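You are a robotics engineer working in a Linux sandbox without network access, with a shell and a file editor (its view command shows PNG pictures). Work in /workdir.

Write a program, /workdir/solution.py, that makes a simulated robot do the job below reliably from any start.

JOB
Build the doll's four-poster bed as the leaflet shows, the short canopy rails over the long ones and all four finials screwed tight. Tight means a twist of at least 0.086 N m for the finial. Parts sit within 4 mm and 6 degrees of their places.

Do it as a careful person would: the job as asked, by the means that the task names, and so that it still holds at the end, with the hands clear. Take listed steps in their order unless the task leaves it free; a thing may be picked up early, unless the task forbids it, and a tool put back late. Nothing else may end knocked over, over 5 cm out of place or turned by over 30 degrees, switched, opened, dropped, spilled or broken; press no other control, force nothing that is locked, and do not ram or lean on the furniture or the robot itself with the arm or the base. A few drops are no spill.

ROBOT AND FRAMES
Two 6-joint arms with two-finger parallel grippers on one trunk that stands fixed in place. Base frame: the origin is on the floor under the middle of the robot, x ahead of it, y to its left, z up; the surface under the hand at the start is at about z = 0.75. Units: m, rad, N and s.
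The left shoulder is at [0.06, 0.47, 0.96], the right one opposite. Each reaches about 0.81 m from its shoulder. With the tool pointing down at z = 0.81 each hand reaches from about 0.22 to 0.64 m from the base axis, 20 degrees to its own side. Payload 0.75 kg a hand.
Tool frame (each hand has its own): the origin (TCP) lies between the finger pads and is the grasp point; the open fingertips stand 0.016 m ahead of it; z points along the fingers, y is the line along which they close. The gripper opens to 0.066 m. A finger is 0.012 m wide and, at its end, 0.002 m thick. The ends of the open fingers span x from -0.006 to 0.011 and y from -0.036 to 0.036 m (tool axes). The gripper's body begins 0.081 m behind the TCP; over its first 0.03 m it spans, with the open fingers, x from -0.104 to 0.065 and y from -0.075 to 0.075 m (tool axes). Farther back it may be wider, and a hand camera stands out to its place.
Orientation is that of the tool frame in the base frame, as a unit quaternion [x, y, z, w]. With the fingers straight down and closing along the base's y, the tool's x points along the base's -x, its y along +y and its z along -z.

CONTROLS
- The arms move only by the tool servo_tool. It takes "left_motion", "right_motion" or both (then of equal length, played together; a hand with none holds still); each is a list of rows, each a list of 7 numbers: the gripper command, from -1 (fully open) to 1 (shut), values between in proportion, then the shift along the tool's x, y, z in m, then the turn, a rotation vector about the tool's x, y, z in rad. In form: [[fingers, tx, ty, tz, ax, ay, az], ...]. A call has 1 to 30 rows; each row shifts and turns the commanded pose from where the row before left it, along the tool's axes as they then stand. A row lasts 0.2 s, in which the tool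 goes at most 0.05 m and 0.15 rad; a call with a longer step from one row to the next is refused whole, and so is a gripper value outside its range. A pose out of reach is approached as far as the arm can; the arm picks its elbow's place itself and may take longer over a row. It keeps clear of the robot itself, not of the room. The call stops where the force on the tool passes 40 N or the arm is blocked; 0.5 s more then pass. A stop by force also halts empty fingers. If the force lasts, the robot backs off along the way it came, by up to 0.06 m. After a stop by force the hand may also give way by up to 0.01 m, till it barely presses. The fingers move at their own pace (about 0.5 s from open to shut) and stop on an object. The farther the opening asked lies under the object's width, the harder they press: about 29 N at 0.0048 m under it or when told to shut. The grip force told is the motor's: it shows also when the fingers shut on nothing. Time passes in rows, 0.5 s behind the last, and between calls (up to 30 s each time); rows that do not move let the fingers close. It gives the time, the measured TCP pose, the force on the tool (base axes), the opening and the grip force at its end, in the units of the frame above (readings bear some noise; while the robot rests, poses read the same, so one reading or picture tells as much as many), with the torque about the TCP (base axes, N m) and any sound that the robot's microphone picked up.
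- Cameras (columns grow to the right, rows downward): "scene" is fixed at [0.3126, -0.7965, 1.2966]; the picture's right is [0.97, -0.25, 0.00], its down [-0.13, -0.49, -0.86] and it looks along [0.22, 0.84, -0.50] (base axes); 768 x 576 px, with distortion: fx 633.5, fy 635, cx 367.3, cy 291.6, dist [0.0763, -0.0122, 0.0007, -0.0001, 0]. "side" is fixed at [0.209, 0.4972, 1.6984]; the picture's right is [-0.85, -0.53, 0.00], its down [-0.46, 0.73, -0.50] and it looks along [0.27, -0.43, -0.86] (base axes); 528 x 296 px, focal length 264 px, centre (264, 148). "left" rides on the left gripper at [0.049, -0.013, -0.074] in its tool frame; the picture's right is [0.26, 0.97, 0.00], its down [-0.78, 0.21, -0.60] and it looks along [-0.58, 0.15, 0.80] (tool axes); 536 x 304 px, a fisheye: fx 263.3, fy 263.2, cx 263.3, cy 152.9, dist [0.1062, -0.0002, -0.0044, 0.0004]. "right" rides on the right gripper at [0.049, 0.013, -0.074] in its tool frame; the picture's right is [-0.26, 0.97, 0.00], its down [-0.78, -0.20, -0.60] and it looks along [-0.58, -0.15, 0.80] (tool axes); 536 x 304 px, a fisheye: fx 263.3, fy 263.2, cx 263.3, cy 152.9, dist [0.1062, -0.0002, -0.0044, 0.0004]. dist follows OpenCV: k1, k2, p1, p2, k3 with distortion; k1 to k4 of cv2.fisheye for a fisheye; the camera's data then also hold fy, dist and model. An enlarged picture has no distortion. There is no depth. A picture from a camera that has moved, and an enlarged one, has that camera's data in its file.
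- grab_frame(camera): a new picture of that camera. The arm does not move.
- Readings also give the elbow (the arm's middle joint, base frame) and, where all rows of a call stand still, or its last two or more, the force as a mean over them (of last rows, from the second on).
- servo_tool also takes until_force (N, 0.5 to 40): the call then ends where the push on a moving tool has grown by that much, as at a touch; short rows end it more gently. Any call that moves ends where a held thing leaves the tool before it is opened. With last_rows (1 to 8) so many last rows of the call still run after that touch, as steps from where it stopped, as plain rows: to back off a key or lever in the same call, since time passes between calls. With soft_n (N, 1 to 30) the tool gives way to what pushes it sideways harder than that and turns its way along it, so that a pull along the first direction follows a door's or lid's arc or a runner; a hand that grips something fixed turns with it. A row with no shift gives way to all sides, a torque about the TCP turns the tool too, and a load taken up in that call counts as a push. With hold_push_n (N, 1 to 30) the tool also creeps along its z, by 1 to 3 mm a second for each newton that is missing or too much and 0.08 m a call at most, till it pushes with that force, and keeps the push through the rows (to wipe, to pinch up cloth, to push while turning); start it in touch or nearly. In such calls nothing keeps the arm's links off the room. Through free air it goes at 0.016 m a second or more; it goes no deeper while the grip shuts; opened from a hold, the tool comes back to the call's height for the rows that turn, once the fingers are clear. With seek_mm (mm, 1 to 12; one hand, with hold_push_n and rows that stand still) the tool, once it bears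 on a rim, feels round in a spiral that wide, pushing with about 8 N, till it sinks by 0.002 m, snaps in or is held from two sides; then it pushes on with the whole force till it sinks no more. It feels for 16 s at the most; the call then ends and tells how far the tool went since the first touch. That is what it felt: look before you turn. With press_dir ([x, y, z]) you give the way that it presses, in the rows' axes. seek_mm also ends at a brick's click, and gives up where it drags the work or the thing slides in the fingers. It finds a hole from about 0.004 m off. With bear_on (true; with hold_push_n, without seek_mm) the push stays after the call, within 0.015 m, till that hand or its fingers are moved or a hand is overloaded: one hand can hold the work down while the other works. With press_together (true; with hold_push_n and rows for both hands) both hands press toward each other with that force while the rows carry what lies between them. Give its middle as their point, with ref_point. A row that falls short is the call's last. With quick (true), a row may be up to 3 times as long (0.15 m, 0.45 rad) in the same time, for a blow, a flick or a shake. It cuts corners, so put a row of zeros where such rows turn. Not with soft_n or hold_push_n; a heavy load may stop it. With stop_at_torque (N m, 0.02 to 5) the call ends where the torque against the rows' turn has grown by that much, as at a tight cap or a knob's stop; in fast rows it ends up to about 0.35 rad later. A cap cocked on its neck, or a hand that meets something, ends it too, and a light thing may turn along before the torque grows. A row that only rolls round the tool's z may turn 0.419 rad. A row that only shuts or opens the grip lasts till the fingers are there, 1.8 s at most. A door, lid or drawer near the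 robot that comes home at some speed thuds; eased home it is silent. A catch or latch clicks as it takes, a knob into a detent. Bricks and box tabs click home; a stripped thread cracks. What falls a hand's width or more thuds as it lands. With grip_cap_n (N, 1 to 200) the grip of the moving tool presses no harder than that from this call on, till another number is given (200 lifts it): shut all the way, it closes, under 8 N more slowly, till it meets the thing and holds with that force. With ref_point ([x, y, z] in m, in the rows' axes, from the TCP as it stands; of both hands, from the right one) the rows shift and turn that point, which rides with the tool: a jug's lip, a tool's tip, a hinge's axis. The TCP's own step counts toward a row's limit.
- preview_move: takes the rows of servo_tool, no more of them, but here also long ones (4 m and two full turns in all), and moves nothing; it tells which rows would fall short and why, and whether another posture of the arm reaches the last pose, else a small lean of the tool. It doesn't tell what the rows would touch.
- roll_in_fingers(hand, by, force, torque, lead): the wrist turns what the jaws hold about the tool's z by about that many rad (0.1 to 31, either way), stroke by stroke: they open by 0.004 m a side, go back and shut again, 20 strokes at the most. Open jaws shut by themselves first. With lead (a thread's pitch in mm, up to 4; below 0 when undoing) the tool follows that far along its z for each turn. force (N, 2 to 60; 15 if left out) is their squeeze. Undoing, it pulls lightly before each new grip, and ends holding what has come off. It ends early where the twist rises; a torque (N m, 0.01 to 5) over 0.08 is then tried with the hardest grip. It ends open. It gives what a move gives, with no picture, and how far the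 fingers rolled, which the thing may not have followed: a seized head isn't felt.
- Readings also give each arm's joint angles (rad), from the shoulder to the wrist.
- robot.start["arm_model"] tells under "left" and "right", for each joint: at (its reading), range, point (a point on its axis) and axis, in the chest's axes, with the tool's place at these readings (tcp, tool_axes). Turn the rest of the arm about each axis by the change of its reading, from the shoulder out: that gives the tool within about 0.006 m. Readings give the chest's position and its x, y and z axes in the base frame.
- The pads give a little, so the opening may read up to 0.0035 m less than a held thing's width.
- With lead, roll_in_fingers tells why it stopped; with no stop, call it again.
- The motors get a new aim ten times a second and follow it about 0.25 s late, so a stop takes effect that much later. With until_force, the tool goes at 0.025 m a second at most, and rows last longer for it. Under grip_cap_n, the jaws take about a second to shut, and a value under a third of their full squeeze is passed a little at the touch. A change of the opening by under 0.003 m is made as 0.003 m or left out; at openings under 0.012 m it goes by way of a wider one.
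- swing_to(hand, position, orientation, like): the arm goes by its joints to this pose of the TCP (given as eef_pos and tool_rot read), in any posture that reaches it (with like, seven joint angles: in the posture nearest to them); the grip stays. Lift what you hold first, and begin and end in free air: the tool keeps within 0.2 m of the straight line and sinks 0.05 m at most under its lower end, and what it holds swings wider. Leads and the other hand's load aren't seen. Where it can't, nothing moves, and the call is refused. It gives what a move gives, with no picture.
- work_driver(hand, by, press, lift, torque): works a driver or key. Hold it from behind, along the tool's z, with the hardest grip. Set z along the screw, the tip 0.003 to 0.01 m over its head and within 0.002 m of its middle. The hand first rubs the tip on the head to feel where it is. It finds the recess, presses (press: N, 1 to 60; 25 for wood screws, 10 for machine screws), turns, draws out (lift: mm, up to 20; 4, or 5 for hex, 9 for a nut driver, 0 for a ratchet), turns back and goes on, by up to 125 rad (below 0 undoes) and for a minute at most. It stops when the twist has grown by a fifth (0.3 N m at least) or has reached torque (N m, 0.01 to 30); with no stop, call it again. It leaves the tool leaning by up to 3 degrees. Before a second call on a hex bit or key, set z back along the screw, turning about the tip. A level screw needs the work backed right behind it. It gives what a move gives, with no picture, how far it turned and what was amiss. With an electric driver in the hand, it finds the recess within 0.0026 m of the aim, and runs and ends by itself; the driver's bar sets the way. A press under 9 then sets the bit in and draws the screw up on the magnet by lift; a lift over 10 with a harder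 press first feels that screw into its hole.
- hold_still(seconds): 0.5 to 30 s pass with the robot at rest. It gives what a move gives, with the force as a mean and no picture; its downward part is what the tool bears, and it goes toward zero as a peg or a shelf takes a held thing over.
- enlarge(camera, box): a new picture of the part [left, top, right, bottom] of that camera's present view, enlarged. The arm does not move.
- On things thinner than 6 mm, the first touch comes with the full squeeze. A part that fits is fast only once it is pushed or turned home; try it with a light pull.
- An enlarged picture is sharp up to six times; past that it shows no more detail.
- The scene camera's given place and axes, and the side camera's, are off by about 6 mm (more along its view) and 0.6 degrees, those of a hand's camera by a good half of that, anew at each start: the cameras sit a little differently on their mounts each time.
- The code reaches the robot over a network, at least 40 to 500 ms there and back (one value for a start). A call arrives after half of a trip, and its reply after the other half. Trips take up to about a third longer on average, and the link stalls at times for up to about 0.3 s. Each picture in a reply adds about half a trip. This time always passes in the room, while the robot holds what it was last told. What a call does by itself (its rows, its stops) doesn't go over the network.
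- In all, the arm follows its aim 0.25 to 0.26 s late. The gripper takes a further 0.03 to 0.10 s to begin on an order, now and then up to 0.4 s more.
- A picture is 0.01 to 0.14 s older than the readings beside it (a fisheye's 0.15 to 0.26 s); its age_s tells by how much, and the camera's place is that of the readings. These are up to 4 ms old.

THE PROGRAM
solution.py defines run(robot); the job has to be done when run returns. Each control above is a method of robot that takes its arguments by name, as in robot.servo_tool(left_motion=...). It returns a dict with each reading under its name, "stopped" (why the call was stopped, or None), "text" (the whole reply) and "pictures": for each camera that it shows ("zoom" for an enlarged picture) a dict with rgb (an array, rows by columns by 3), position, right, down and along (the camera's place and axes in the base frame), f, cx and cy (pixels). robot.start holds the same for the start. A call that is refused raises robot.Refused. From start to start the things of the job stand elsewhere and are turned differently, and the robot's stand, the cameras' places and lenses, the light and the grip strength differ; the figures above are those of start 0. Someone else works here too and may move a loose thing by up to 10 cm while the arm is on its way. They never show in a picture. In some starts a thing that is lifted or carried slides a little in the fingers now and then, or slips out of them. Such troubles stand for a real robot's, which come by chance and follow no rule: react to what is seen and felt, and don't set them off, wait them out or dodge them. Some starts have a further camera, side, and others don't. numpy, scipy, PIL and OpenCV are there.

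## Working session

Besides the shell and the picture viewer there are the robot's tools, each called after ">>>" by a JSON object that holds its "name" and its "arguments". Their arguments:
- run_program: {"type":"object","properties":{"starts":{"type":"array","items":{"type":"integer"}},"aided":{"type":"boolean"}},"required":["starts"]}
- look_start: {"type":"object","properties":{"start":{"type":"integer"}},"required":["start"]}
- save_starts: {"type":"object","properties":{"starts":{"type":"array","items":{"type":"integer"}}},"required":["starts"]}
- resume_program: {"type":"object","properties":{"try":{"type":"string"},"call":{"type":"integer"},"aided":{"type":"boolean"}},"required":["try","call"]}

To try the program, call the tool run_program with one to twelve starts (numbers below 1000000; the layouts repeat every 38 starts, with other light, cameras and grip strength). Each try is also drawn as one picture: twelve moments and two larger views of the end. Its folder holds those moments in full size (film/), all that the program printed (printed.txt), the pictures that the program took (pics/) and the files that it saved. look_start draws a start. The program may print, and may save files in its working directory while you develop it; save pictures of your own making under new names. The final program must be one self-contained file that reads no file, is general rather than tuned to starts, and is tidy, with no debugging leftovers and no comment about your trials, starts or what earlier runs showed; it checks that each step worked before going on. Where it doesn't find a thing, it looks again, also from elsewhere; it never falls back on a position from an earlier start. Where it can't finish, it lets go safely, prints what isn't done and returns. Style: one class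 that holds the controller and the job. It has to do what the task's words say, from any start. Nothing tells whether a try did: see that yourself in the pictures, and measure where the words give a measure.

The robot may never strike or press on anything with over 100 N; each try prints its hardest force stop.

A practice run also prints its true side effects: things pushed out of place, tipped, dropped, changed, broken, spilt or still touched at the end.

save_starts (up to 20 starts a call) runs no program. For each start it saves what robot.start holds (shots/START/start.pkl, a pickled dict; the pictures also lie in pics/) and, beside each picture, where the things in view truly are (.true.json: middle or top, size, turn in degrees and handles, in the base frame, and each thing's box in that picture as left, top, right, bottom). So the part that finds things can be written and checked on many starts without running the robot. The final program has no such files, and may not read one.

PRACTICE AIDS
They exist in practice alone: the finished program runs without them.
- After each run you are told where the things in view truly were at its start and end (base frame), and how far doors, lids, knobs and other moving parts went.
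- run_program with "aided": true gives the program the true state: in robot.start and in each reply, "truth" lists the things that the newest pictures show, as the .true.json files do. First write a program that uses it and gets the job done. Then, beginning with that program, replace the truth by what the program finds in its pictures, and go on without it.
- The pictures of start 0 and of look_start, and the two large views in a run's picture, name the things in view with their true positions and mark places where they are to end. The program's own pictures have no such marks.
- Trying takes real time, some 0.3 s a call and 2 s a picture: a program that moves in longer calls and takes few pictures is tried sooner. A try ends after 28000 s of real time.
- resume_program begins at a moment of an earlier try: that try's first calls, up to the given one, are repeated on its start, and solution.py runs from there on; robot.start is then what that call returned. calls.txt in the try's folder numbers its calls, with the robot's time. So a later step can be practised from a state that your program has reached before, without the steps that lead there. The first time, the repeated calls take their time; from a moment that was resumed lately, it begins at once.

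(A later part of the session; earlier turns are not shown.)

```bash
cd /workdir && cat src/10_geom.py src/15_arm.py src/20_models.py src/25_pictures.py
```

```text
import itertools
from types import SimpleNamespace as Record

import cv2
import numpy as np
from scipy.linalg import block_diag
from scipy.spatial import ConvexHull
from scipy.spatial.distance import cdist
from scipy.spatial.transform import Rotation

MM = 0.001
EX, EY, EZ = np.eye(3)


# ---------------------------------------------------------------- rigid motions

def unit(v):
    return v / np.maximum(np.linalg.norm(v, axis=-1, keepdims=True), 1e-12)


def rot(vector):
    """Rotation matrix of a rotation vector."""
    return cv2.Rodrigues(np.asarray(vector, float))[0]


def rotvec(R):
    """Rotation vector of a rotation matrix or pose."""
    v = np.array([R[2, 1] - R[1, 2], R[0, 2] - R[2, 0], R[1, 0] - R[0, 1]]) / 2
    sin, cos = np.linalg.norm(v), (R[0, 0] + R[1, 1] + R[2, 2] - 1) / 2
    if cos < -0.99:
        return cv2.Rodrigues(np.ascontiguousarray(R[:3, :3]))[0].ravel()
    return v if sin < 1e-9 else v * np.arctan2(sin, cos) / sin


def pose(R=None, p=(0, 0, 0)):
    T = np.eye(4)
    T[:3, 3] = p
    if R is not None:
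        T[:3, :3] = R
    return T


def shift(x, y, z):
    return pose(None, (x, y, z))


def turn(axis, angle):
    """Pose of a turn about an axis; many angles give many poses."""
    K = pose(skew(axis)) - np.diag([0, 0, 0, 1])
    angle = np.asarray(angle)[..., None, None]
    return np.eye(4) + np.sin(angle) * K + (1 - np.cos(angle)) * (K @ K)


def inv(T):
    result = np.zeros_like(T)
    result[..., :3, :3] = np.swapaxes(T[..., :3, :3], -1, -2)
    result[..., :3, 3:] = -result[..., :3, :3] @ T[..., :3, 3:]
    result[..., 3, 3] = 1
    return result


def apply(T, points):
    return np.asarray(points) @ np.swapaxes(T[..., :3, :3], -1, -2) + (T[:3, 3] if T.ndim == 2 else T[..., None, :3, 3])


def skew(v):
    return np.array([[0, -v[2], v[1]], [v[2], 0, -v[0]], [-v[1], v[0], 0]])


def nudge(step):
    """Pose of a small shift and turn."""
    return pose(rot(step[3:]), step[:3])


def twist(T):
    """The shift and turn that make up a pose."""
    return np.r_[T[:3, 3], rotvec(T)]


def differ(a, b, far, angle):
    """Whether two poses lie farther apart than a distance or an angle."""
    return np.linalg.norm(twist(inv(a) @ b) / np.repeat((far, angle), 3)) > 1


def adjoint(T):
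    """Carries a small shift and turn from the axes of T into the axes that T is given in."""
    R = T[:3, :3]
    return np.block([[R, skew(T[:3, 3]) @ R], [np.zeros((3, 3)), R]])


# ---------------------------------------------------------------- shapes (built in mm)

def solid(corners, material):
    """A convex piece, as its corners and its bounding planes."""
    corners = np.asarray(corners, float) * MM
    planes = np.unique(ConvexHull(corners).equations.round(7), axis=0)
    return Record(corners=corners, planes=planes, material=material)


def edge(a, b, normal_a, normal_b):
    """Samples of a sharp edge: point, tangent and the normals of its two faces."""
    a, b = np.asarray(a, float), np.asarray(b, float)
    count = max(1, int(np.linalg.norm(b - a) / 1.2))
    points = a + np.outer((np.arange(count) + 0.5) / count, b - a)
    return np.c_[points * MM, np.tile(np.r_[unit(b - a), normal_a, normal_b], (count, 1))]


def box(centre, size):
    return np.array([np.subtract(centre, np.divide(size, 2)), np.add(centre, np.divide(size, 2))])


def slab(x, y, length, width, bottom, top):
    return box((x, y, (bottom + top) / 2), (length, width, top - bottom))


def carve(block, cut):
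    """The boxes that remain of a box when another is cut out of it."""
    if np.any(np.minimum(block[1], cut[1]) <= np.maximum(block[0], cut[0])):
        return [block]
    rest, block = [], block.copy()
    for axis, side in itertools.product((2, 0, 1), (0, 1)):
        if block[0, axis] < cut[side, axis] < block[1, axis]:
            rest.append(block.copy())
            rest[-1][1 - side, axis] = block[side, axis] = cut[side, axis]
    return rest


def blocks(material, boxes, cuts=()):
    """A piece made of upright boxes, less the boxes cut out of them."""
    for cut in cuts:
        boxes = [rest for block in boxes for rest in carve(block, cut)]
    bounds = np.array(boxes)
    edges = []
    for axis in range(3):
        u, v = np.eye(3)[(axis + 1) % 3], np.eye(3)[(axis + 2) % 3]
        w, stops = np.eye(3)[axis], np.unique(bounds[:, :, axis].round(5))
        lines = {(round(b[i] @ u, 5), round(b[j] @ v, 5)) for b in boxes for i in (0, 1) for j in (0, 1)}
        quarters = np.array([(1, 1), (1, -1), (-1, 1), (-1, -1)])
        for a, b in sorted(lines):
            foot = a * u + b * v
            probes = foot + np.outer((stops[1:] + stops[:-1]) / 2, w)[:, None] + 0.001 * quarters @ [u, v]
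            probes = probes[:, :, None]
            filled = ((probes > bounds[:, 0]) & (probes < bounds[:, 1])).all(-1).any(-1)
            for pattern, run in itertools.groupby(range(len(filled)), lambda k: tuple(filled[k])):
                if sum(pattern) == 1:
                    run, (su, sv) = list(run), -quarters[np.argmax(pattern)]
                    edges.append(edge(foot + stops[run[0]] * w, foot + stops[run[-1] + 1] * w, su * u, sv * v))
    solids = [solid(list(itertools.product(*block.T)), material) for block in boxes]
    return Record(solids=solids, edges=edges, flanks=[])


def plate(material, contour, thickness, pieces=(slice(None),)):
    """A board: its contour runs anticlockwise in y and z and falls into convex pieces; its thickness lies along x."""
    ring, half = np.array([(0, y, z) for y, z in contour], float), EX * thickness / 2
    normals = unit(np.cross(np.roll(ring, -1, 0) - ring, EX))
    edges = [edge(a + side * half, b + side * half, normal, side * EX)
             for a, b, normal in zip(ring, np.roll(ring, -1, 0), normals) for side in (1, -1)]
    edges += [edge(a - half, a + half, before, after)
              for a, before, after in zip(ring, np.roll(normals, 1, 0), normals)
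              if before @ after < 0.8 and np.cross(before, after)[0] > 0]
    return Record(solids=[solid(np.r_[ring[k] + half, ring[k] - half], material) for k in pieces], edges=edges, flanks=[])


def circle(x, z, radius, normal_a, normal_b):
    """Samples of a round edge about an upright axis; its normals are given as (outward, upward)."""
    angle = np.linspace(0, 2 * np.pi, max(24, int(5 * radius)), endpoint=False)
    out = np.c_[np.cos(angle), np.sin(angle), 0 * angle]
    return np.c_[(out * radius + (x, 0, z)) * MM, np.cross(EZ, out),
                 out * normal_a[0] + EZ * normal_a[1], out * normal_b[0] + EZ * normal_b[1]]


def turned(material, profile, rims=()):
    """A piece turned about z from (height, radius) pairs; rims are the pairs that show as edges."""
    profile = np.array(profile, float)
    angle = np.linspace(0, 2 * np.pi, 12, endpoint=False)
    rings = [np.c_[radius * np.cos(angle), radius * np.sin(angle), z + 0 * angle] for z, radius in profile]
    tapers = np.diff(profile[:, 1]) / np.diff(profile[:, 0])
    necks = [0, *np.flatnonzero(np.diff(tapers) > 0) + 1, len(tapers)]
    normals, flanks = [(0, -1), *unit(np.c_[np.ones(len(tapers)), -tapers]), (0, 1)], []
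    for a, b, taper in zip(profile, profile[1:], tapers):
        count = max(1, int((b - a)[0] / 1.2))
        flanks.append(np.c_[(a + np.outer((np.arange(count) + 0.5) / count, b - a)) * MM, np.full(count, taper)])
    return Record(solids=[solid(np.vstack(rings[a:b + 1]), material) for a, b in zip(necks, necks[1:])], flanks=flanks,
                  edges=[circle(0, *profile[k], normals[:-1][k], normals[1:][k]) for k in rims])


def shape(*pieces, marks=(), rounding=0.0):
    """Joins pieces, and further edges, into the model of one thing."""
    solids = [s for piece in pieces for s in piece.solids]
    edges = [e for piece in pieces for e in piece.edges] + list(marks)
    flanks = [f for piece in pieces for f in piece.flanks]
    lines = np.repeat(np.arange(len(edges) + 2 * len(flanks)), [len(e) for e in edges + flanks + flanks])
    edges, flanks = np.vstack(edges), np.vstack(flanks + [np.zeros((0, 3))])
    corners = np.vstack([s.corners for s in solids])
    return Record(
        bounds=np.array([corners.min(0), corners.max(0)]), middle=(corners.min(0) + corners.max(0)) / 2,
        planes=np.vstack([s.planes for s in solids]).astype(np.float32),
        firsts=np.cumsum([0] + [len(s.planes) for s in solids[:-1]]),
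        materials=np.array([s.material for s in solids]), boxes=np.array([len(s.planes) == 6 for s in solids]),
        balls=np.r_[edges[::6, :4] * (1, 1, 1, 0), np.pad(flanks[::4, :2], ((0, 0), (2, 0)))],
        corners=corners, edges=edges, flanks=flanks, lines=lines, rounding=rounding * MM)


def outline(model, eye):
    """Points, tangents and line numbers of the edges and silhouettes that face an eye (model's axes)."""
    point, tangent, normal_a, normal_b = np.hsplit(model.edges, 4)
    sight, outward = unit(eye - point), normal_a + normal_b
    facing = np.array([(sight * normal_a).sum(1), (sight * normal_b).sum(1)])
    sideways = unit(np.cross(sight, tangent))
    sideways *= np.sign((sideways * outward).sum(1, keepdims=True))
    seen_at = np.where(facing.min(0)[:, None] > 0, unit(outward), sideways)
    flatness = (normal_a * normal_b).sum(1)
    points, tangents = [point + (np.abs(flatness[:, None]) < 0.1) * model.rounding * (seen_at - outward)], [tangent]
    keep = [np.where((flatness > 0.7) & (flatness < 0.999), facing.prod(0) < 0, facing.max(0) > 0.05)]
    z, radius, slope = model.flanks.T
    cos = (radius + slope * (eye[2] - z)) / max(np.hypot(eye[0], eye[1]), 1e-9)
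    for side in (1, -1):
        angle = np.arctan2(eye[1], eye[0]) + side * np.arccos(np.clip(cos, -1, 1))
        out = np.c_[np.cos(angle), np.sin(angle), 0 * angle]
        points.append(out * radius[:, None] + np.outer(z, EZ))
        tangents.append(unit(out * slope[:, None] + EZ))
        keep.append(np.abs(cos) < 0.98)
    keep = np.concatenate(keep)
    return np.vstack(points)[keep], np.vstack(tangents)[keep], model.lines[keep]


def batches(chosen, size=4000):
    """The numbers of the chosen entries, a batch at a time."""
    numbers = np.flatnonzero(chosen)
    return [numbers[first:first + size] for first in range(0, len(numbers), size)]


def trace(model, eye, rays):
    """How far along each ray (in its own lengths) the model is first hit, and the material there."""
    depth, material = np.full(len(rays), np.inf), np.zeros(len(rays), int)
    steps = (model.bounds[:, None] - eye) / np.where(rays == 0, 1e-12, rays)
    for near in batches(np.maximum(steps.min(0).max(1), 0) < steps.max(0).min(1)):
        normals = model.planes[:, :3]
        rate = normals @ rays[near].T.astype(np.float32) + np.float32(1e-12)
        at = -(normals @ eye + model.planes[:, 3]).astype(np.float32)[:, None] / rate
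        enter = np.maximum.reduceat(np.where(rate < 0, at, 0), model.firsts)
        leave = np.minimum.reduceat(np.where(rate > 0, at, 1e9), model.firsts)
        enter[enter >= leave] = np.inf
        depth[near], material[near] = enter.min(0), model.materials[enter.argmin(0)]
    return depth, material


def distance(model, points, within=0.06):
    """About how far points lie outside the model (below zero inside it)."""
    result = np.linalg.norm(np.maximum(0, np.maximum(model.bounds[0] - points, points - model.bounds[1])), axis=1)
    for near in batches(result < within):
        height = model.planes[:, :3] @ points[near].T.astype(np.float32) + model.planes[:, 3:]
        beyond = np.maximum.reduceat(height, model.firsts)
        diagonal = np.sqrt(np.add.reduceat(np.maximum(height, 0) ** 2, model.firsts))
        exact = np.where(model.boxes[:, None] & (beyond > 0), diagonal, beyond).min(0)
        result[near] = np.where(result[near] > 0, np.maximum(exact, result[near]), exact)
    return result


# ---------------------------------------------------------------- the arms

SHOULDER = np.array([0.06, 0.47, 0.96])
ELBOW_OFFSET, LINK, HAND = 0.05955, 0.3, 0.1997
UPPER_ARM = np.hypot(ELBOW_OFFSET, LINK)
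JOINTS = [(EZ, pose()), (EY, pose()), (EY, shift(ELBOW_OFFSET, 0, LINK) @ turn(EY, -np.pi / 2)),
          (EX, shift(LINK, 0, 0)), (EY, pose()), (EX, pose())]
FLANGE = shift(HAND, 0, 0) @ turn(EY, np.pi / 2)
JOINT_RANGE = np.array([(-2.0, -1.7, 0.43, -2.95, 0.2, -2.95), (2.0, 1.17, 2.5, 2.95, 2.1, 2.95)])
EASY_RANGE = JOINT_RANGE + [[0.12], [-0.05]]
ARM_MASSES, LINK_WEIGHT = ((1, (0.02, 0, 0.2)), (2, (0.17, 0, 0)), (6, (0, 0, -0.115))), 7.5
RESTING_LEAD = np.array([0, -7, -9, 0, -3, 0]) / 1000
READING_NOISE = np.array([0.1, 0.1, 0.1, 1, 1, 1]) / 1000
WIDEST = 0.066
CAMERA_MOUNTS = {'left': nudge(np.array([48.75, -12.75, -74.54, -543.8, -418.4, 1264.5]) / 1000),
                 'right': nudge(np.array([47.8, 13.36, -73.84, -447.9, -582.5, 1759.1]) / 1000)}


def links(q):
    """Poses of the six links and of the tool, from the shoulder, for one set of joint angles or many."""
    poses = [pose()]
    for k, (axis, offset) in enumerate(JOINTS):
        poses.append(poses[-1] @ offset @ turn(axis, q[..., k]))
    return poses[1:] + [poses[-1] @ FLANGE]


def screws(q):
    """The shift and turn of the tool, in its own axes, that each joint makes."""
    *poses, tool = links(q)
    return np.array([adjoint(inv(tool) @ T)[:, 3:] @ axis for T, (axis, _) in zip(poses, JOINTS)]).T


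def joint_angles(tool):
    """Joint angles for poses of the tool from the shoulder, with the elbow up; stretched where out of reach."""
    wrist = tool @ inv(FLANGE)
    x, y, z = np.moveaxis(wrist[..., :3, 3], -1, 0)
    waist, rise, span = np.arctan2(y, x), np.arctan2(z, np.hypot(x, y)), np.sqrt(x * x + y * y + z * z)
    above = np.arccos(np.clip((UPPER_ARM ** 2 + span ** 2 - LINK ** 2) / (2 * UPPER_ARM * span), -1, 1))
    below = np.arccos(np.clip((LINK ** 2 + span ** 2 - UPPER_ARM ** 2) / (2 * LINK * span), -1, 1))
    shoulder, pitch = np.pi / 2 - rise - above - np.arctan2(ELBOW_OFFSET, LINK), below - rise
    M = turn(EY, -pitch) @ turn(EZ, -waist) @ wrist
    return np.stack([waist, shoulder, pitch - shoulder + np.pi / 2, np.arctan2(M[..., 1, 0], -M[..., 2, 0]),
                     np.arccos(np.clip(M[..., 0, 0], -1, 1)), np.arctan2(M[..., 0, 1], M[..., 0, 2])], -1)


def strides(start, end):
    """Shifts and turns of the tool, each short enough for a row, that take the joints straight from a start to an end."""
    for count in itertools.count(2):
        tools = links(np.linspace(start, end, count))[-1]
        steps = np.array([twist(step) for step in inv(tools[:-1]) @ tools[1:]])
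        if (np.linalg.norm(steps.reshape(-1, 2, 3), axis=2) < (0.046, 0.138)).all():
            return steps.tolist()


def outreach(q):
    """How far the wrist is from the upright axis of the first joint."""
    return ELBOW_OFFSET * np.cos(q[..., 1]) + LINK * (np.sin(q[..., 1]) + np.sin(q[..., 1] + q[..., 2]))


def dead_band(q):
    """How far each joint's command must lead it, downward and upward, against its load and its friction."""
< truncated lines 321-410 >
...ns, sort.costs = (
        np.array([getattr(g, field) for g in grips]) for field in ('tool', 'width', 'approach', 'span', 'cost'))
    return sort


def strip(name, length, width, height, stations, entry, holes=()):
    """A slat or a canopy rail."""
    rims = [circle(x, z, 3.45, (0, up), (0, up)) for x in holes for z, up in ((height, 1), (0, -1))]
    model = shape(blocks(RED if holes else PALE, [slab(0, 0, length, width, 0, height)]), marks=rims, rounding=0.8)
    points = [(x, 0, height / 2) for x in stations]
    grips = holds(width, points, (7, 17.5 - height / 2), range(-60, 61, 10),
                  lambda x, z, depth, tilt: (x / 100) ** 2 + (tilt / 60) ** 2 + depth / 3)
    grips += holds(height, points, (10,), range(-45, 46, 15), lambda x, *_: 4 + (x / 100) ** 2,
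                   turn(EX, (np.pi / 2, -np.pi / 2)), (0, 0.3, -0.3, 0.6, -0.6))
    for roll in (0.12, 0.25, 0.45):
        grips += holds(width * np.cos(roll) + height * np.sin(roll), points, (10,), range(-30, 31, 15),
                       lambda x, *_: 4 + 30 * roll + (x / 100) ** 2, turn(EX, (roll, -roll)))
    sort = kind(name, model, grips, entry=entry, ends=np.outer(holes or (-76, 76), EX), rests=turn(EX, (0, np.pi / 2)),
                grain=length / 60)
    sort.turned_over = shift(0, 0, height * MM) @ turn(EX, np.pi)
    return sort


def board(name, height):
    """A headboard or footboard."""
    def arch(y):
        return height - 89.4 + np.sqrt(89.4 ** 2 - y ** 2)
    tongue = [(-40, 13), (-40, 0), (40, 0), (40, 13)]
    panel = [(62, 13)] + [(y, arch(y)) for y in np.linspace(62, -62, 15)] + [(-62, 13)]
    model = shape(plate(RED, tongue + panel, 8, (slice(4), slice(4, None))), rounding=0.8)
    top, faces = [(0, y, arch(y) - 18) for y in (-44, -22, 0, 22, 44)], [turn(EZ, np.pi / 2)]
    rim = [(0, y, z) for y in (-54, -32, 0, 32, 54) for z in (arch(y) - 10, 8 + 13 * (abs(y) > 40))]
    grips = holds(8, top, (0,), range(-90, 91, 15), lambda x, z, depth, tilt: (x / 30) ** 2 + (tilt / 60) ** 2, faces)
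    grips += holds(8, rim, (10,), range(-180, 180, 20), lambda *_: 7, faces, (0, 0.4, -0.4, 0.7, -0.7))
    leaning = turn(EY, np.radians((30, 60)))[:, None] @ turn(EX, np.radians((0, 90, 160, 200, 270)))
    return kind(name, model, grips, entry=13, ends=np.outer((-40, 40), EY), grain=5,
                rests=[*turn(EY, (0, np.pi / 2)), *leaning.reshape(-1, 4, 4)])


def post():
    profile = [(42, 7), (47, 10), (52, 7), (59, 9), (67, 9.9), (149, 6.9), (154, 9), (165, 9)]
    model = shape(blocks(RED, [slab(0, 0, 10.8, 10.8, 0, 17), slab(0, 0, 19.8, 19.8, 17, 42)]), turned(RED, profile, [-1]),
                  turned(BRASS, [(165, 2.9), (188, 2.9), (189, 2)], [-1]), rounding=0.8)
    grips = [g for z in (72, 100, 128, 158) for g in holds(
        2 * np.interp(z, *np.transpose(profile)), [(0, 0, z)], (0,), (0, 20, 35, 50, 65, 80, 95, 115),
        lambda x, z, depth, tilt: z / 60 + (tilt / 70) ** 2, spins(16))]
    grips += [g for z in (72, 100, 128) for g in holds(
        2 * np.interp(z, *np.transpose(profile)), [(0, 0, z)], (9,), (50, 70, 90, 110, 130), lambda *_: 5, spins(16))]
    return kind('post', model, grips, alike=4, entry=17, rests=turn(EY, np.radians((0, 65, 90, 115))), grain=3.2)


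def finial():
    profile = [(0, 7.5), (3.5, 10.5), (12, 10.5), (17.5, 9.4), (22.5, 5.5), (26, 1.3)]
    model = shape(turned(BRASS, profile, range(5)), marks=[circle(0, 26, 1.3, (0, 1), (0, 1))])
    grips = holds(21, [(0, 0, 9.5)], (5, 10), (0, 15, 25, 35, 45, 55, 65, 78, 90, 110),
                  lambda x, z, depth, tilt: (tilt / 50) ** 2 + depth / 10, spins(24))
    grips += holds(26, [(0, 0, 13)], (10,), (0,), lambda *_: 6, spins(24) @ turn(EX, np.pi / 2))
    return kind('finial', model, grips, alike=24, entry=2.8, rests=turn(EY, (0, np.radians(95))))


def frame():
    beams = [slab(x, y, 26, 26, 24, 60) for x, y in CORNERS]
    beams += [slab(0, y, 250, 16, 28, 56) for y in (-80, 80)] + [slab(x, 0, 20, 140, 28, 56) for x in (-135, 135)]
    cuts = [slab(x, y, 11.4, 11.4, 42, 70) for x, y in CORNERS]
    cuts += [slab(x, 0, 8.4, 80.4, 42, 70) for x in (-135, 135)] + [slab(x, 0, 27, 164.2, 50, 70) for x in POCKETS]
    feet = Record(solids=blocks(RED, [slab(x, y, 16, 16, 0, 24) for x, y in CORNERS]).solids, edges=[], flanks=[])
    return kind('frame', shape(blocks(RED, beams, cuts), feet, rounding=0.5), grain=6)


def tray(name, base, fittings, contents):
    """A tray of the kit with the parts that come on it, as (kind, x, y, z); only its upper edges show well."""
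    pieces = [blocks(GREY, [base]), blocks(PALE, fittings)]
    for piece in pieces:
        piece.edges = [e for e in piece.edges if e[0, 8] + e[0, 11] > 0]
    result = kind(name, shape(*pieces, rounding=1), alike=1, grain=5.7)
    result.contents = [(sort, shift(x * MM, y * MM, z * MM)) for sort, x, y, z in contents]
    return result


FRAME, POST, FINIAL = frame(), post(), finial()
HEADBOARD, FOOTBOARD = board('headboard', 105), board('footboard', 68)
SLAT = strip('slat', 163, 26, 10, (-66, -50, -30, 0, 30, 50, 66), 6)
LONG_RAIL = strip('long rail', 298, 18, 8, range(-105, 106, 35), 24, (-135, 135))
SHORT_RAIL = strip('short rail', 188, 18, 8, (-72, -50, -25, 0, 25, 50, 72), 16, (-80, 80))
TRAYS = [
    tray('rail tray', slab(0, 0, 322, 84, 0, 8), [slab(x, 0, 10, 76, 8, 16) for x in (-90, 90)],
         [(LONG_RAIL, 0, y, 16) for y in (-26, 26)]),
    tray('slat tray', slab(0, 0, 210, 330, 0, 8), [slab(x, 0, 10, 316, 8, 16) for x in (-50, 50)],
         [(SLAT, 0, y, 16) for y in (-142, -84, -26, 32)] + [(SHORT_RAIL, 0, y, 16) for y in (88, 142)]),
    tray('post tray', slab(0, 4.5, 230, 301, 0, 8), [slab(0, 0, 170, 132, 8, 22), slab(0, 135, 210, 34, 8, 26)],
         [(HEADBOARD, -45, 0, 9), (FOOTBOARD, 45, 0, 9)] + [(POST, x, 135, 9) for x in (-84, -28, 28, 84)])]
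ROBOT_STAND = kind('stand', shape(blocks(OTHER, [slab(-100, 0, 580, 1400, 0, 835)]
                                         + [slab(20, y, 290, 220, 835, 990) for y in (-470, 470)])))
LEAFLET = kind('leaflet', shape(plate(OTHER, [(140, 0), (340, 0), (295, 280), (280, 280)], 500)))

# The leaflet's steps, as (kind, seat). The frame's x points to the foot end, its y away from the robot.
STEPS = [(sort, shift(x * MM, y * MM, z * MM) @ turn(EZ, np.radians(yaw))) for sort, x, y, z, yaw in (
    [(SLAT, x, 0, 50, 90) for x in POCKETS]
    + [(HEADBOARD, -135, 0, 43, 0), (FOOTBOARD, 135, 0, 43, 0)]
    + [(POST, x, y, 43, 0) for x, y in CORNERS]
    + [(LONG_RAIL, 0, y, 208, 0) for y in (80, -80)]
    + [(SHORT_RAIL, x, 0, 216, 90) for x in (-135, 135)]
    + [(FINIAL, x, y, 230, 0) for x, y in CORNERS])]

PATCHES = [np.array([x, y]) for x in (0.36, 0.6) for y in (-0.5, -0.25, 0, 0.25, 0.5)]  # these cover the table
INLAND = 0.42  # from here on, what falls is safe from the table's near edge
BACK = shift(0, 0, -0.045)  # where the tool waits before it closes in on a part
HOVER = 0.015  # how far a carried part stays over its seat
CANOPY = 0.224  # the height of the short rails' tops, where the finials end up
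PITCH = 0.001
TIGHT = 0.086
LIGHT, FIRM, UNCAPPED = 6, 25, 200  # limits for the grip, in N
EMPTY = 0.003  # fingers that shut farther than this hold nothing
PLAY = 0.012  # how much wider than a part the fingers open
CRAMPED = 20  # the cost of a grip that leaves less room than is wanted
COVERED = 60  # the cost of taking a part from under another


# ---------------------------------------------------------------- pictures

TONE_AXES = np.array([(1, -1, 0), (0, 0.6, -0.6), (0.1, 0.1, 0.1)], np.float32)
COLOURS = np.array([(205, 182, 152), (130, 80, 60), (240, 212, 155), (122, 132, 132), (160, 125, 50)])
TONES = np.log(COLOURS + 12) @ TONE_AXES.T
CREDIBLE, SURE = 0.5, 0.6


def fisheye(lens, rays):
    """Pixels of a fisheye picture that rays (x/z, y/z) fall on."""
    radius = np.linalg.norm(rays, axis=1, keepdims=True) + 1e-9
    angle = np.arctan(radius)
    bent = angle * np.polyval([*lens['dist'][::-1], 1], angle ** 2)
    return rays / radius * bent * lens['f'] + (lens['cx'], lens['cy'])


def project(view, points):
    return points[..., :2] / np.maximum(points[..., 2:], MM) * view.f + view.centre


def sight_rays(view, pixels):
    return np.c_[(pixels - view.centre) / view.f, np.ones(len(pixels))]


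def ray_grid(view):
    """The sight rays of every fourth pixel."""
    rows, columns = np.mgrid[1.5:view.size[1]:4, 1.5:view.size[0]:4]
    return unit(sight_rays(view, np.c_[columns.ravel(), rows.ravel()])).reshape(*rows.shape, 3).astype(np.float32)


def ball_depths(view, balls):
    """How far off the nearest ball (camera's axes) is, at every fourth pixel."""
    grid, reach = ray_grid(view), np.linalg.norm(balls[:, :3], axis=1)
    rays = grid.reshape(-1, 3)
    depth = np.full(len(rays), 9, np.float32)
    for k in np.argsort(-reach):
        if balls[k, 2] > balls[k, 3]:
            depth[rays @ balls[k, :3].astype(np.float32) > np.sqrt(reach[k] ** 2 - balls[k, 3] ** 2)] = reach[k]
    return cv2.erode(depth.reshape(grid.shape[:2]), np.ones((3, 3)))


def slopes(view, level):
    """The change of tone across and down a picture that is halved in size so many times."""
    if level not in view.slopes:
        tones = view.tones
        for _ in range(level):
            tones = cv2.pyrDown(tones)
        both = np.dstack([cv2.Sobel(tones, -1, 1, 0, scale=0.35), cv2.Sobel(tones, -1, 0, 1, scale=0.35)])
        fingers = (view.arm_depth < 0.11).astype(np.float32)
        both[cv2.resize(fingers, tones.shape[1::-1], interpolation=cv2.INTER_AREA) > 0.1] = 0
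        both[[0, -1]] = both[:, [0, -1]] = 0
        view.slopes[level] = both
    return view.slopes[level]


def blank(view, level, pixels):
    """Wipes the edges round some pixels out of a picture's slopes."""
    field = slopes(view, level)
    for row, column in np.unique(np.rint(pixels[:, ::-1] / 2 ** level).astype(int), axis=0):
        field[row - 1:row + 2, column - 1:column + 2] = 0


def sample(field, pixels):
    """A field's values at many placings of a set of marks, mark by mark."""
    height, width = field.shape[:2]
    at = np.clip(np.rint(pixels), 0, (width - 1, height - 1)).astype(np.int32)
    return field.reshape(height * width, -1).take((at[..., 1] * width + at[..., 0]).T, axis=0)


def evidence(view, marks, pixels, level):
    """How well the picture bears out each of many placings (pixels) of a set of edge marks."""
    found = sample(slopes(view, level), pixels / 2 ** level)
    expected = marks.contrast / ((marks.contrast ** 2).sum(1, keepdims=True) + 1e-9)
    across, along = (np.kron(way[:, :, None], np.eye(3)) for way in (marks.normal, marks.tangent))
    change = found @ np.dstack([across, along, across @ expected[:, :, None]]).astype(np.float32)
    energy = change[..., :6] ** 2 @ np.repeat(np.eye(2, dtype=np.float32), 3, 0)
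    edged = (energy[..., 0] - energy[..., 1]) / (energy[..., 0] + energy[..., 1] + 0.003)
    return (0.5 * edged + np.clip(change[..., 6], -0.4, 0.7)).mean(0)


def coarse_step(sights, doubt, random):
    """The likeliest shift and turn of a thing within its doubt, from pairs of a picture and the thing's marks in it."""
    root, flow = np.linalg.cholesky(doubt + 1e-14 * np.eye(6)), np.concatenate([marks.flow for _, marks in sights])
    _, reach, ways = np.linalg.svd((flow @ root).reshape(-1, 6) / np.sqrt(len(flow)), full_matrices=False)
    root, best, scale = root @ ways.T, np.zeros((1, 6)), 1.4 * reach[0]
    while scale > 0.7:
        sizes = np.minimum(1.4 if len(best) == 1 else 0.7, scale / reach) * (reach > 0.2 * scale)
        count = 800 if len(best) == 1 else 360
        tries = np.r_[best, np.resize(best, (count, 6)) + random.standard_normal((count, 6)) * sizes]
        level, cost = int(np.clip(np.log2(scale / 1.1), 0, 4)), 0.004 * (tries ** 2).sum(1)
        for view, marks in sights:
            pixels = marks.pixel + (tries @ (marks.flow @ root).reshape(-1, 6).T).reshape(len(tries), -1, 2)
            cost -= evidence(view, marks, pixels, level) * len(marks.flow) / len(flow)
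        best = tries[np.argsort(cost)[:8]]
        scale *= 0.4 if count == 800 else 0.7
    return root @ best[0]


def edge_peaks(view, marks, span=7):
    """Offsets along each mark's normal and the strength of the edges that lie there."""
    offsets = np.arange(-span - 2, span + 3)
    line = marks.pixel[:, None] + marks.normal[:, None] * offsets[:, None]
    colours = np.mean([cv2.remap(view.image, (line + side * marks.tangent[:, None]).astype(np.float32), None,
                                 cv2.INTER_LINEAR, borderMode=cv2.BORDER_REPLICATE) for side in (-2, 0, 2)], 0)
    change = np.linalg.norm(colours[:, 2:] - colours[:, :-2], axis=2)
    before, here, after = change[:, :-2], change[:, 1:-1], change[:, 2:]
    between = np.clip(0.5 * (before - after) / np.minimum(before - 2 * here + after, -1e-6), -1, 1)
    return offsets[2:-2] + between, here * ((here >= before) & (here > after) & (here > 5))


def fine_step(view, marks, doubt, start, slack):
    """Fits marks, which lie at a first step from a thing's believed pose, to the nearest edges."""
    offsets, strength = edge_peaks(view, marks)
    each = np.arange(len(offsets))
    rates = np.c_[np.einsum('ij,ijk->ik', marks.normal, marks.flow), marks.outward * marks.scale]
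    tolerance = np.hypot(0.7, 0.3 * MM * marks.scale)
    _, line, counts = np.unique(marks.line, return_inverse=True, return_counts=True)
    trust = 1 / (0.4 ** 2 + counts[line] * (0.15 ** 2 + (0.12 * MM * marks.scale) ** 2))
    prior = np.linalg.inv(block_diag(doubt + 1e-14 * np.eye(6), (0.25 * MM) ** 2))
    step = start = np.r_[start, 0]
    for width in np.geomspace(slack, 1, 8):
        expected = rates @ (step - start)
        near = np.exp(-0.5 * ((offsets - expected[:, None]) / (width * tolerance[:, None])) ** 2)
        chosen = (np.sqrt(strength) * near).argmax(1)
        miss = np.where(strength[each, chosen] > 0, (offsets[each, chosen] - expected) / tolerance, 99)
        weight = trust * np.minimum(1, strength[each, chosen] / 20) / (1 + (miss / (0.9 * width)) ** 2) ** 2
        information = (rates.T * weight) @ rates
        pull = (rates.T * weight) @ (offsets[each, chosen] + rates @ start)
        step = np.linalg.solve(information + prior, pull)
    swell = information[:6, 6] / (information[6, 6] + prior[6, 6])
    matched = (np.abs(miss) < 1) * np.sqrt(strength[each, chosen] / np.maximum(strength.max(1), 12))
    return Record(step=step[:6], information=information[:6, :6] - np.outer(swell, information[6, :6]),
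                  pull=pull[:6] - swell * pull[6], surprise=np.sqrt(step @ prior @ step), marks=marks, matched=matched,
                  quality=np.average(matched, weights=0.4 + marks.contrast.any(1)))


def subset(marks, chosen):
    return Record(**{name: values[chosen] for name, values in vars(marks).items()})


def thinned(marks, count):
    return subset(marks, np.unique(np.linspace(0, len(marks.pixel) - 1, count).astype(int)))
```

```bash
cd /workdir && sed -n 58,200p src/15_arm.py; sed -n 1,40p src/20_models.py; cat src/30_belief.py
```

```text
    """How far the wrist is from the upright axis of the first joint."""
    return ELBOW_OFFSET * np.cos(q[..., 1]) + LINK * (np.sin(q[..., 1]) + np.sin(q[..., 1] + q[..., 2]))


def dead_band(q):
    """How far each joint's command must lead it, downward and upward, against its load and its friction."""
    poses, torques = links(q), np.zeros(6)
    for link, centre in ARM_MASSES:
        for k in range(min(link, 5) + 1):
            lever = apply(poses[link], centre) - poses[k][:3, 3]
            torques[k] -= LINK_WEIGHT * np.cross(poses[k][:3, :3] @ JOINTS[k][0], lever)[2]
    sag = torques * (0, -2.9, -1.48, -8.42, -4.37, 0)
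    friction = (2.44, 8.57, 6.71, 2.26, 3.77, 2.82) + np.abs(torques) * (0, 1.55, 0, 0, 0, 0)
    return np.array([sag - friction, sag + friction]) / 1000


def rods(*segments):
    """Balls (x, y, z, radius) strung between pairs of balls that are given in mm."""
    balls = []
    for a, b in np.array(segments, float):
        part, length = 0, max(np.linalg.norm(b[:3] - a[:3]), 1e-6)
        while part < 1 - 0.3 * b[3] / length:
            balls.append(a + (b - a) * part)
            part += 1.1 * balls[-1][3] / length
        balls.append(b)
    return np.array(balls) * MM


FINGER = rods([(0.5, 1.8, 14.7, 2), (-24, 10, -50, 10.5)], [(7, 1.8, 14.7, 2), (14, 6.5, -24, 7)],
              [(20, 8.5, -36, 9), (18, 11, -54, 12)], [(3, 4.5, -4, 5), (-2, 13, -52, 13.5)],
              [(-9, 12, -70, 16), (9, 12, -70, 16)], [(19, 13, -36, 7), (22, 20, -50, 8.5)])
PALM = rods([(-15, -60, -97, 21), (-15, 60, -97, 21)], [(7, -60, -97, 21), (7, 60, -97, 21)],
            [(-99, -10, -110, 16), (-45, -10, -127, 16)], [(-99, 10, -110, 16), (-45, 10, -127, 16)],
            [(-5, 0, -135, 37), (-5, 0, -200, 37)])
HAND_CAMERA = rods([(50, -13, -84, 17), (30, -13, -98, 13)])
ARM_BALLS = {1: rods([(0, 0, 225, 45), (0, 0, 300, 45)]), 2: rods([(0, 0, 0, 50), (270, 0, 0, 36)])}


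def hand_balls(side, opening):
    """Balls that fill a hand, in its tool's axes; side is 1 for the left hand and -1 for the right."""
    shut = np.r_[FINGER, FINGER * (1, -1, 1, 1), PALM, HAND_CAMERA * (1, side, 1, 1)]
    slide = np.zeros_like(shut)
    slide[:2 * len(FINGER), 1] = np.repeat([0.5, -0.5], len(FINGER))
    return shut + np.multiply.outer(opening, slide)


def moved(T, balls):
    centres = apply(T, balls[..., :3])
    return np.concatenate([centres, np.broadcast_to(balls[..., 3:], centres.shape[:-1] + (1,))], -1)


def gap_between(balls, others):
    """The least gap between each of many sets of balls and one further set."""
    a, b = balls[..., :3], others[:, :3]
    squares = (a * a).sum(-1)[..., None] + (b * b).sum(-1) - 2 * a @ b.T
    return ((np.sqrt(np.abs(squares)) - others[:, 3]).min(-1) - balls[..., 3]).min(-1)


# ---------------------------------------------------------------- the kit (sizes in mm)

TABLE = 0.75
OTHER, RED, PALE, GREY, BRASS = range(5)
CORNERS = list(itertools.product((-135, 135), (80, -80)))
POCKETS = (-87, -29, 29, 87)
STUD = np.array([0, 0, 189 * MM])  # the top of a post


def spins(count):
    return turn(EZ, np.linspace(0, 2 * np.pi, count, endpoint=False))


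def holds(width, points, depths, tilts, cost, faces=(pose(),), leans=(0,)):
    """Ways to grip a part across the y of some faces, at points that lie a depth beyond the TCP.

    With a lean the fingers close in askew, and the part swings square between them as it is lifted.
    """
    grips = []
    for (x, y, z), depth, tilt, face, flip, lean in itertools.product(points, depths, tilts, faces, spins(2), leans):
        at, askew = shift(x * MM, y * MM, z * MM) @ face @ turn(EY, np.pi - np.radians(tilt)) @ flip, abs(np.sin(lean))
        grips.append(Record(tool=at @ shift(-3 * MM, 0, -depth * MM), width=width * MM, span=(width + 11 * askew) * MM,
                            approach=at @ turn(EX, lean) @ shift(-3 * MM, 0, -(depth + 5.6 * askew) * MM),
                            cost=cost(x + y, z, depth, tilt) + 16 * askew))
    return grips


def kind(name, model, grips=(), alike=2, entry=0, ends=((0, 0, 0),), rests=(pose(),), grain=2.5):
    """A sort of thing: shape, grips, symmetry, how deep its ends enter their seat, how it can lie, how finely it is sought."""
    def gap(tool, opening):
        balls = moved(tool, np.r_[hand_balls(1, opening), HAND_CAMERA * (1, -1, 1, 1)])
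        return (distance(model, balls[:, :3]) - balls[:, 3]).min()

    grips = [g for g in grips if gap(g.tool, g.width + 16 * MM) > 5 * MM and gap(g.approach, g.span + 12 * MM) > 3 * MM]
    sort = Record(name=name, model=model, alike=spins(alike), entry=entry * MM, ends=np.array(ends) * MM, grain=grain * MM,
                  rests=[shift(*-apply(T, model.middle)[:2], -apply(T, model.corners)[:, 2].min()) @ T for T in rests],
                  turned_over=pose())
    sort.grips, sort.widths, sort.approaches, sort.spans, sort.costs = (


class BedBuilder:
    """Controls both arms and builds the bed.

    All poses hang in one tree (arms, cameras, trays, parts) and share one covariance, so that each
    picture corrects the arms' own errors as well as the places of the things that it shows.
    """

    def __init__(self, robot):
        self.robot = robot
        self.random = np.random.default_rng(0)
        self.nodes, self.things, self.covariance = [], [], np.zeros((0, 0))
        self.arms = [self.add_arm('left', 1), self.add_arm('right', -1)]
        self.frame, *self.trays = self.bases = [self.add_thing(sort, None, pose(), 0) for sort in [FRAME] + TRAYS]
        for tray in self.trays:
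            for sort, place in tray.kind.contents:
                self.add_thing(sort, tray, place, (1, 1, 0.5, 10, 10, 10))
        self.finials = [self.add_thing(FINIAL, None, pose(), 0) for _ in CORNERS]
        self.keep_outs = [self.add_node(None, pose(), 0, kind=ROBOT_STAND),
                          self.add_node(self.trays[2], shift(-0.306, 0.062, 0), 0, kind=LEAFLET)]
        self.hidden, self.tight, self.shunned, self.surveyed, self.checked = [], [], [], False, False
        self.read(robot.start)

    # ------------------------------------------------------------ what is believed

    def add_node(self, parent, place, doubt, **more):
        """A pose in its parent's axes; doubts are given in mm and mrad."""
        number = len(self.nodes)
        node = Record(number=number, parent=parent, place=place, screws=np.eye(6),
                      states=slice(6 * number, 6 * number + 6), **more)
        self.covariance = block_diag(self.covariance, np.diag((np.ones(6) * doubt / 1000) ** 2))
        self.nodes.append(node)
        return node

    def add_arm(self, name, side):
        shoulder = SHOULDER * (1, side, 1)
        base = self.add_node(None, shift(*shoulder), (6, 6, 1.5, 7, 7, 1))
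        joints = self.add_node(base, pose(), (18, 10, 8, 50, 30, 35))
        tool = self.add_node(joints, pose(), 0)
        camera = self.add_node(tool, CAMERA_MOUNTS[name], (3.5, 3, 5, 5, 5, 4))
        lens = {key: self.robot.start['pictures'][name][key] for key in ('f', 'cx', 'cy', 'dist')}
        lens['size'] = self.robot.start['pictures'][name]['rgb'].shape[1::-1]
        return Record(name=name, side=side, shoulder=shoulder, signs=np.array([-side, 1, 1, -side, 1, -side]),
                      base=base, joints=joints, tool=tool, camera=camera, lens=lens,
                      offsets=np.zeros(6), q=np.zeros(6), aim=None, opening=WIDEST, grip=WIDEST, load=None)

    def add_thing(self, sort, parent, place, doubt):
        self.things.append(self.add_node(parent, place, doubt, kind=sort))
        return self.things[-1]

    def other(self, arm):
        return self.arms[arm is self.arms[0]]

    def where(self, node):
        return pose() if node is None else self.where(node.parent) @ node.place

    def family(self, thing):
        return [thing] + [other for other in self.things if other.parent is thing]

    def sensitivity(self, node):
        """How a node's pose in the base frame changes with all the states."""
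        if node is None:
            return np.zeros((6, len(self.covariance)))
        rates = self.sensitivity(node.parent)
        rates[:, node.states] = adjoint(self.where(node)) @ node.screws
        return rates

    def relation(self, node, reference):
        """How a node's pose against another changes with all the states, in the node's own axes."""
        return adjoint(inv(self.where(node))) @ (self.sensitivity(node) - self.sensitivity(reference))

    def attach(self, node, parent):
        change = np.eye(len(self.covariance))
        change[node.states] = self.relation(node, parent)
        self.covariance = change @ self.covariance @ change.T
        node.place, node.parent = inv(self.where(parent)) @ self.where(node), parent

    def looseness(self, node, doubt, about=None):
        """The covariance of a node that may have moved about a pose (else about its middle, in base axes)."""
        if about is None:
            about = shift(*apply(self.where(node), node.kind.model.middle))
        root = adjoint(inv(self.where(node)) @ about) * np.divide(doubt, 1000)
        return root @ root.T

    def loosen(self, node, doubt, about=None):
        self.covariance[node.states, node.states] += self.looseness(node, doubt, about)

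    def reset(self, node, parent, place, doubt):
        node.parent, node.place = parent, place
        self.covariance[node.states] = self.covariance[:, node.states] = 0
        self.covariance[node.states, node.states] = np.diag((np.ones(6) * doubt / 1000) ** 2)

    def learn(self, rates, information, pull):
        """Takes in a measurement of one relation, given in information form."""
        shared = self.covariance @ rates.T
        gain = shared @ np.linalg.inv(np.eye(6) + information @ rates @ shared)
        change = gain @ pull
        self.covariance -= gain @ information @ shared.T
        self.covariance = (self.covariance + self.covariance.T) / 2 + np.diag((0.06 * change) ** 2)
        for node in self.nodes:
            node.place = node.place @ nudge(change[node.states])
        for arm in self.arms:
            arm.offsets = arm.offsets + change[arm.joints.states]
            self.pose_joints(arm)

    def assume(self, node, reference, place, doubt, about=pose()):
        """Takes in that a node has a place against another, to within a doubt about a pose on the node."""
        information = np.diag((1000 / np.array(doubt)) ** 2)
        miss = twist(inv(self.where(node) @ about) @ self.where(reference) @ place @ about)
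        self.learn(adjoint(inv(about)) @ self.relation(node, reference), information, information @ miss)

    def snapshot(self):
        return self.covariance.copy(), [node.place for node in self.nodes], [arm.offsets for arm in self.arms]

    def restore(self, snapshot):
        covariance, places, offsets = snapshot
        self.covariance = covariance.copy()
        for node, place in zip(self.nodes, places):
            node.place = place
        for arm, arm.offsets in zip(self.arms, offsets):
            self.pose_joints(arm)

    @staticmethod
    def pose_joints(arm):
        arm.joints.place, arm.joints.screws = links(arm.q + arm.offsets)[-1], screws(arm.q + arm.offsets)

    def read(self, reply):
        """Takes in the readings of a reply; the tool's pose refines the coarser joint angles."""
        for arm in self.arms:
            q = np.delete(reply[f'{arm.name}_joint angles'], 2) * arm.signs
            tool = pose(Rotation.from_quat(reply[f'{arm.name}_tool_rot']).as_matrix(),
                        reply[f'{arm.name}_eef_pos'] - arm.shoulder)
            rates, miss = screws(q) / READING_NOISE[:, None], twist(inv(links(q)[-1]) @ tool) / READING_NOISE
            q += np.linalg.solve(rates.T @ rates + np.eye(6) / 0.0006 ** 2, rates.T @ miss)
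            fresh = min(1, np.abs(q - arm.q).max() / 0.1)
            if fresh > 0.02:
                kept = np.sqrt(1 - fresh)
                self.covariance[arm.tool.states] *= kept
                self.covariance[:, arm.tool.states] *= kept
                self.covariance[arm.tool.states, arm.tool.states] += fresh * np.diag(np.repeat([0.2e-3, 1.3e-3], 3) ** 2)
                arm.tool.place = nudge(kept * twist(arm.tool.place))
            arm.q, arm.opening = q, reply[f'{arm.name}_opening']
            if arm.aim is None:
                arm.aim = q + RESTING_LEAD
            self.pose_joints(arm)
        return reply
```

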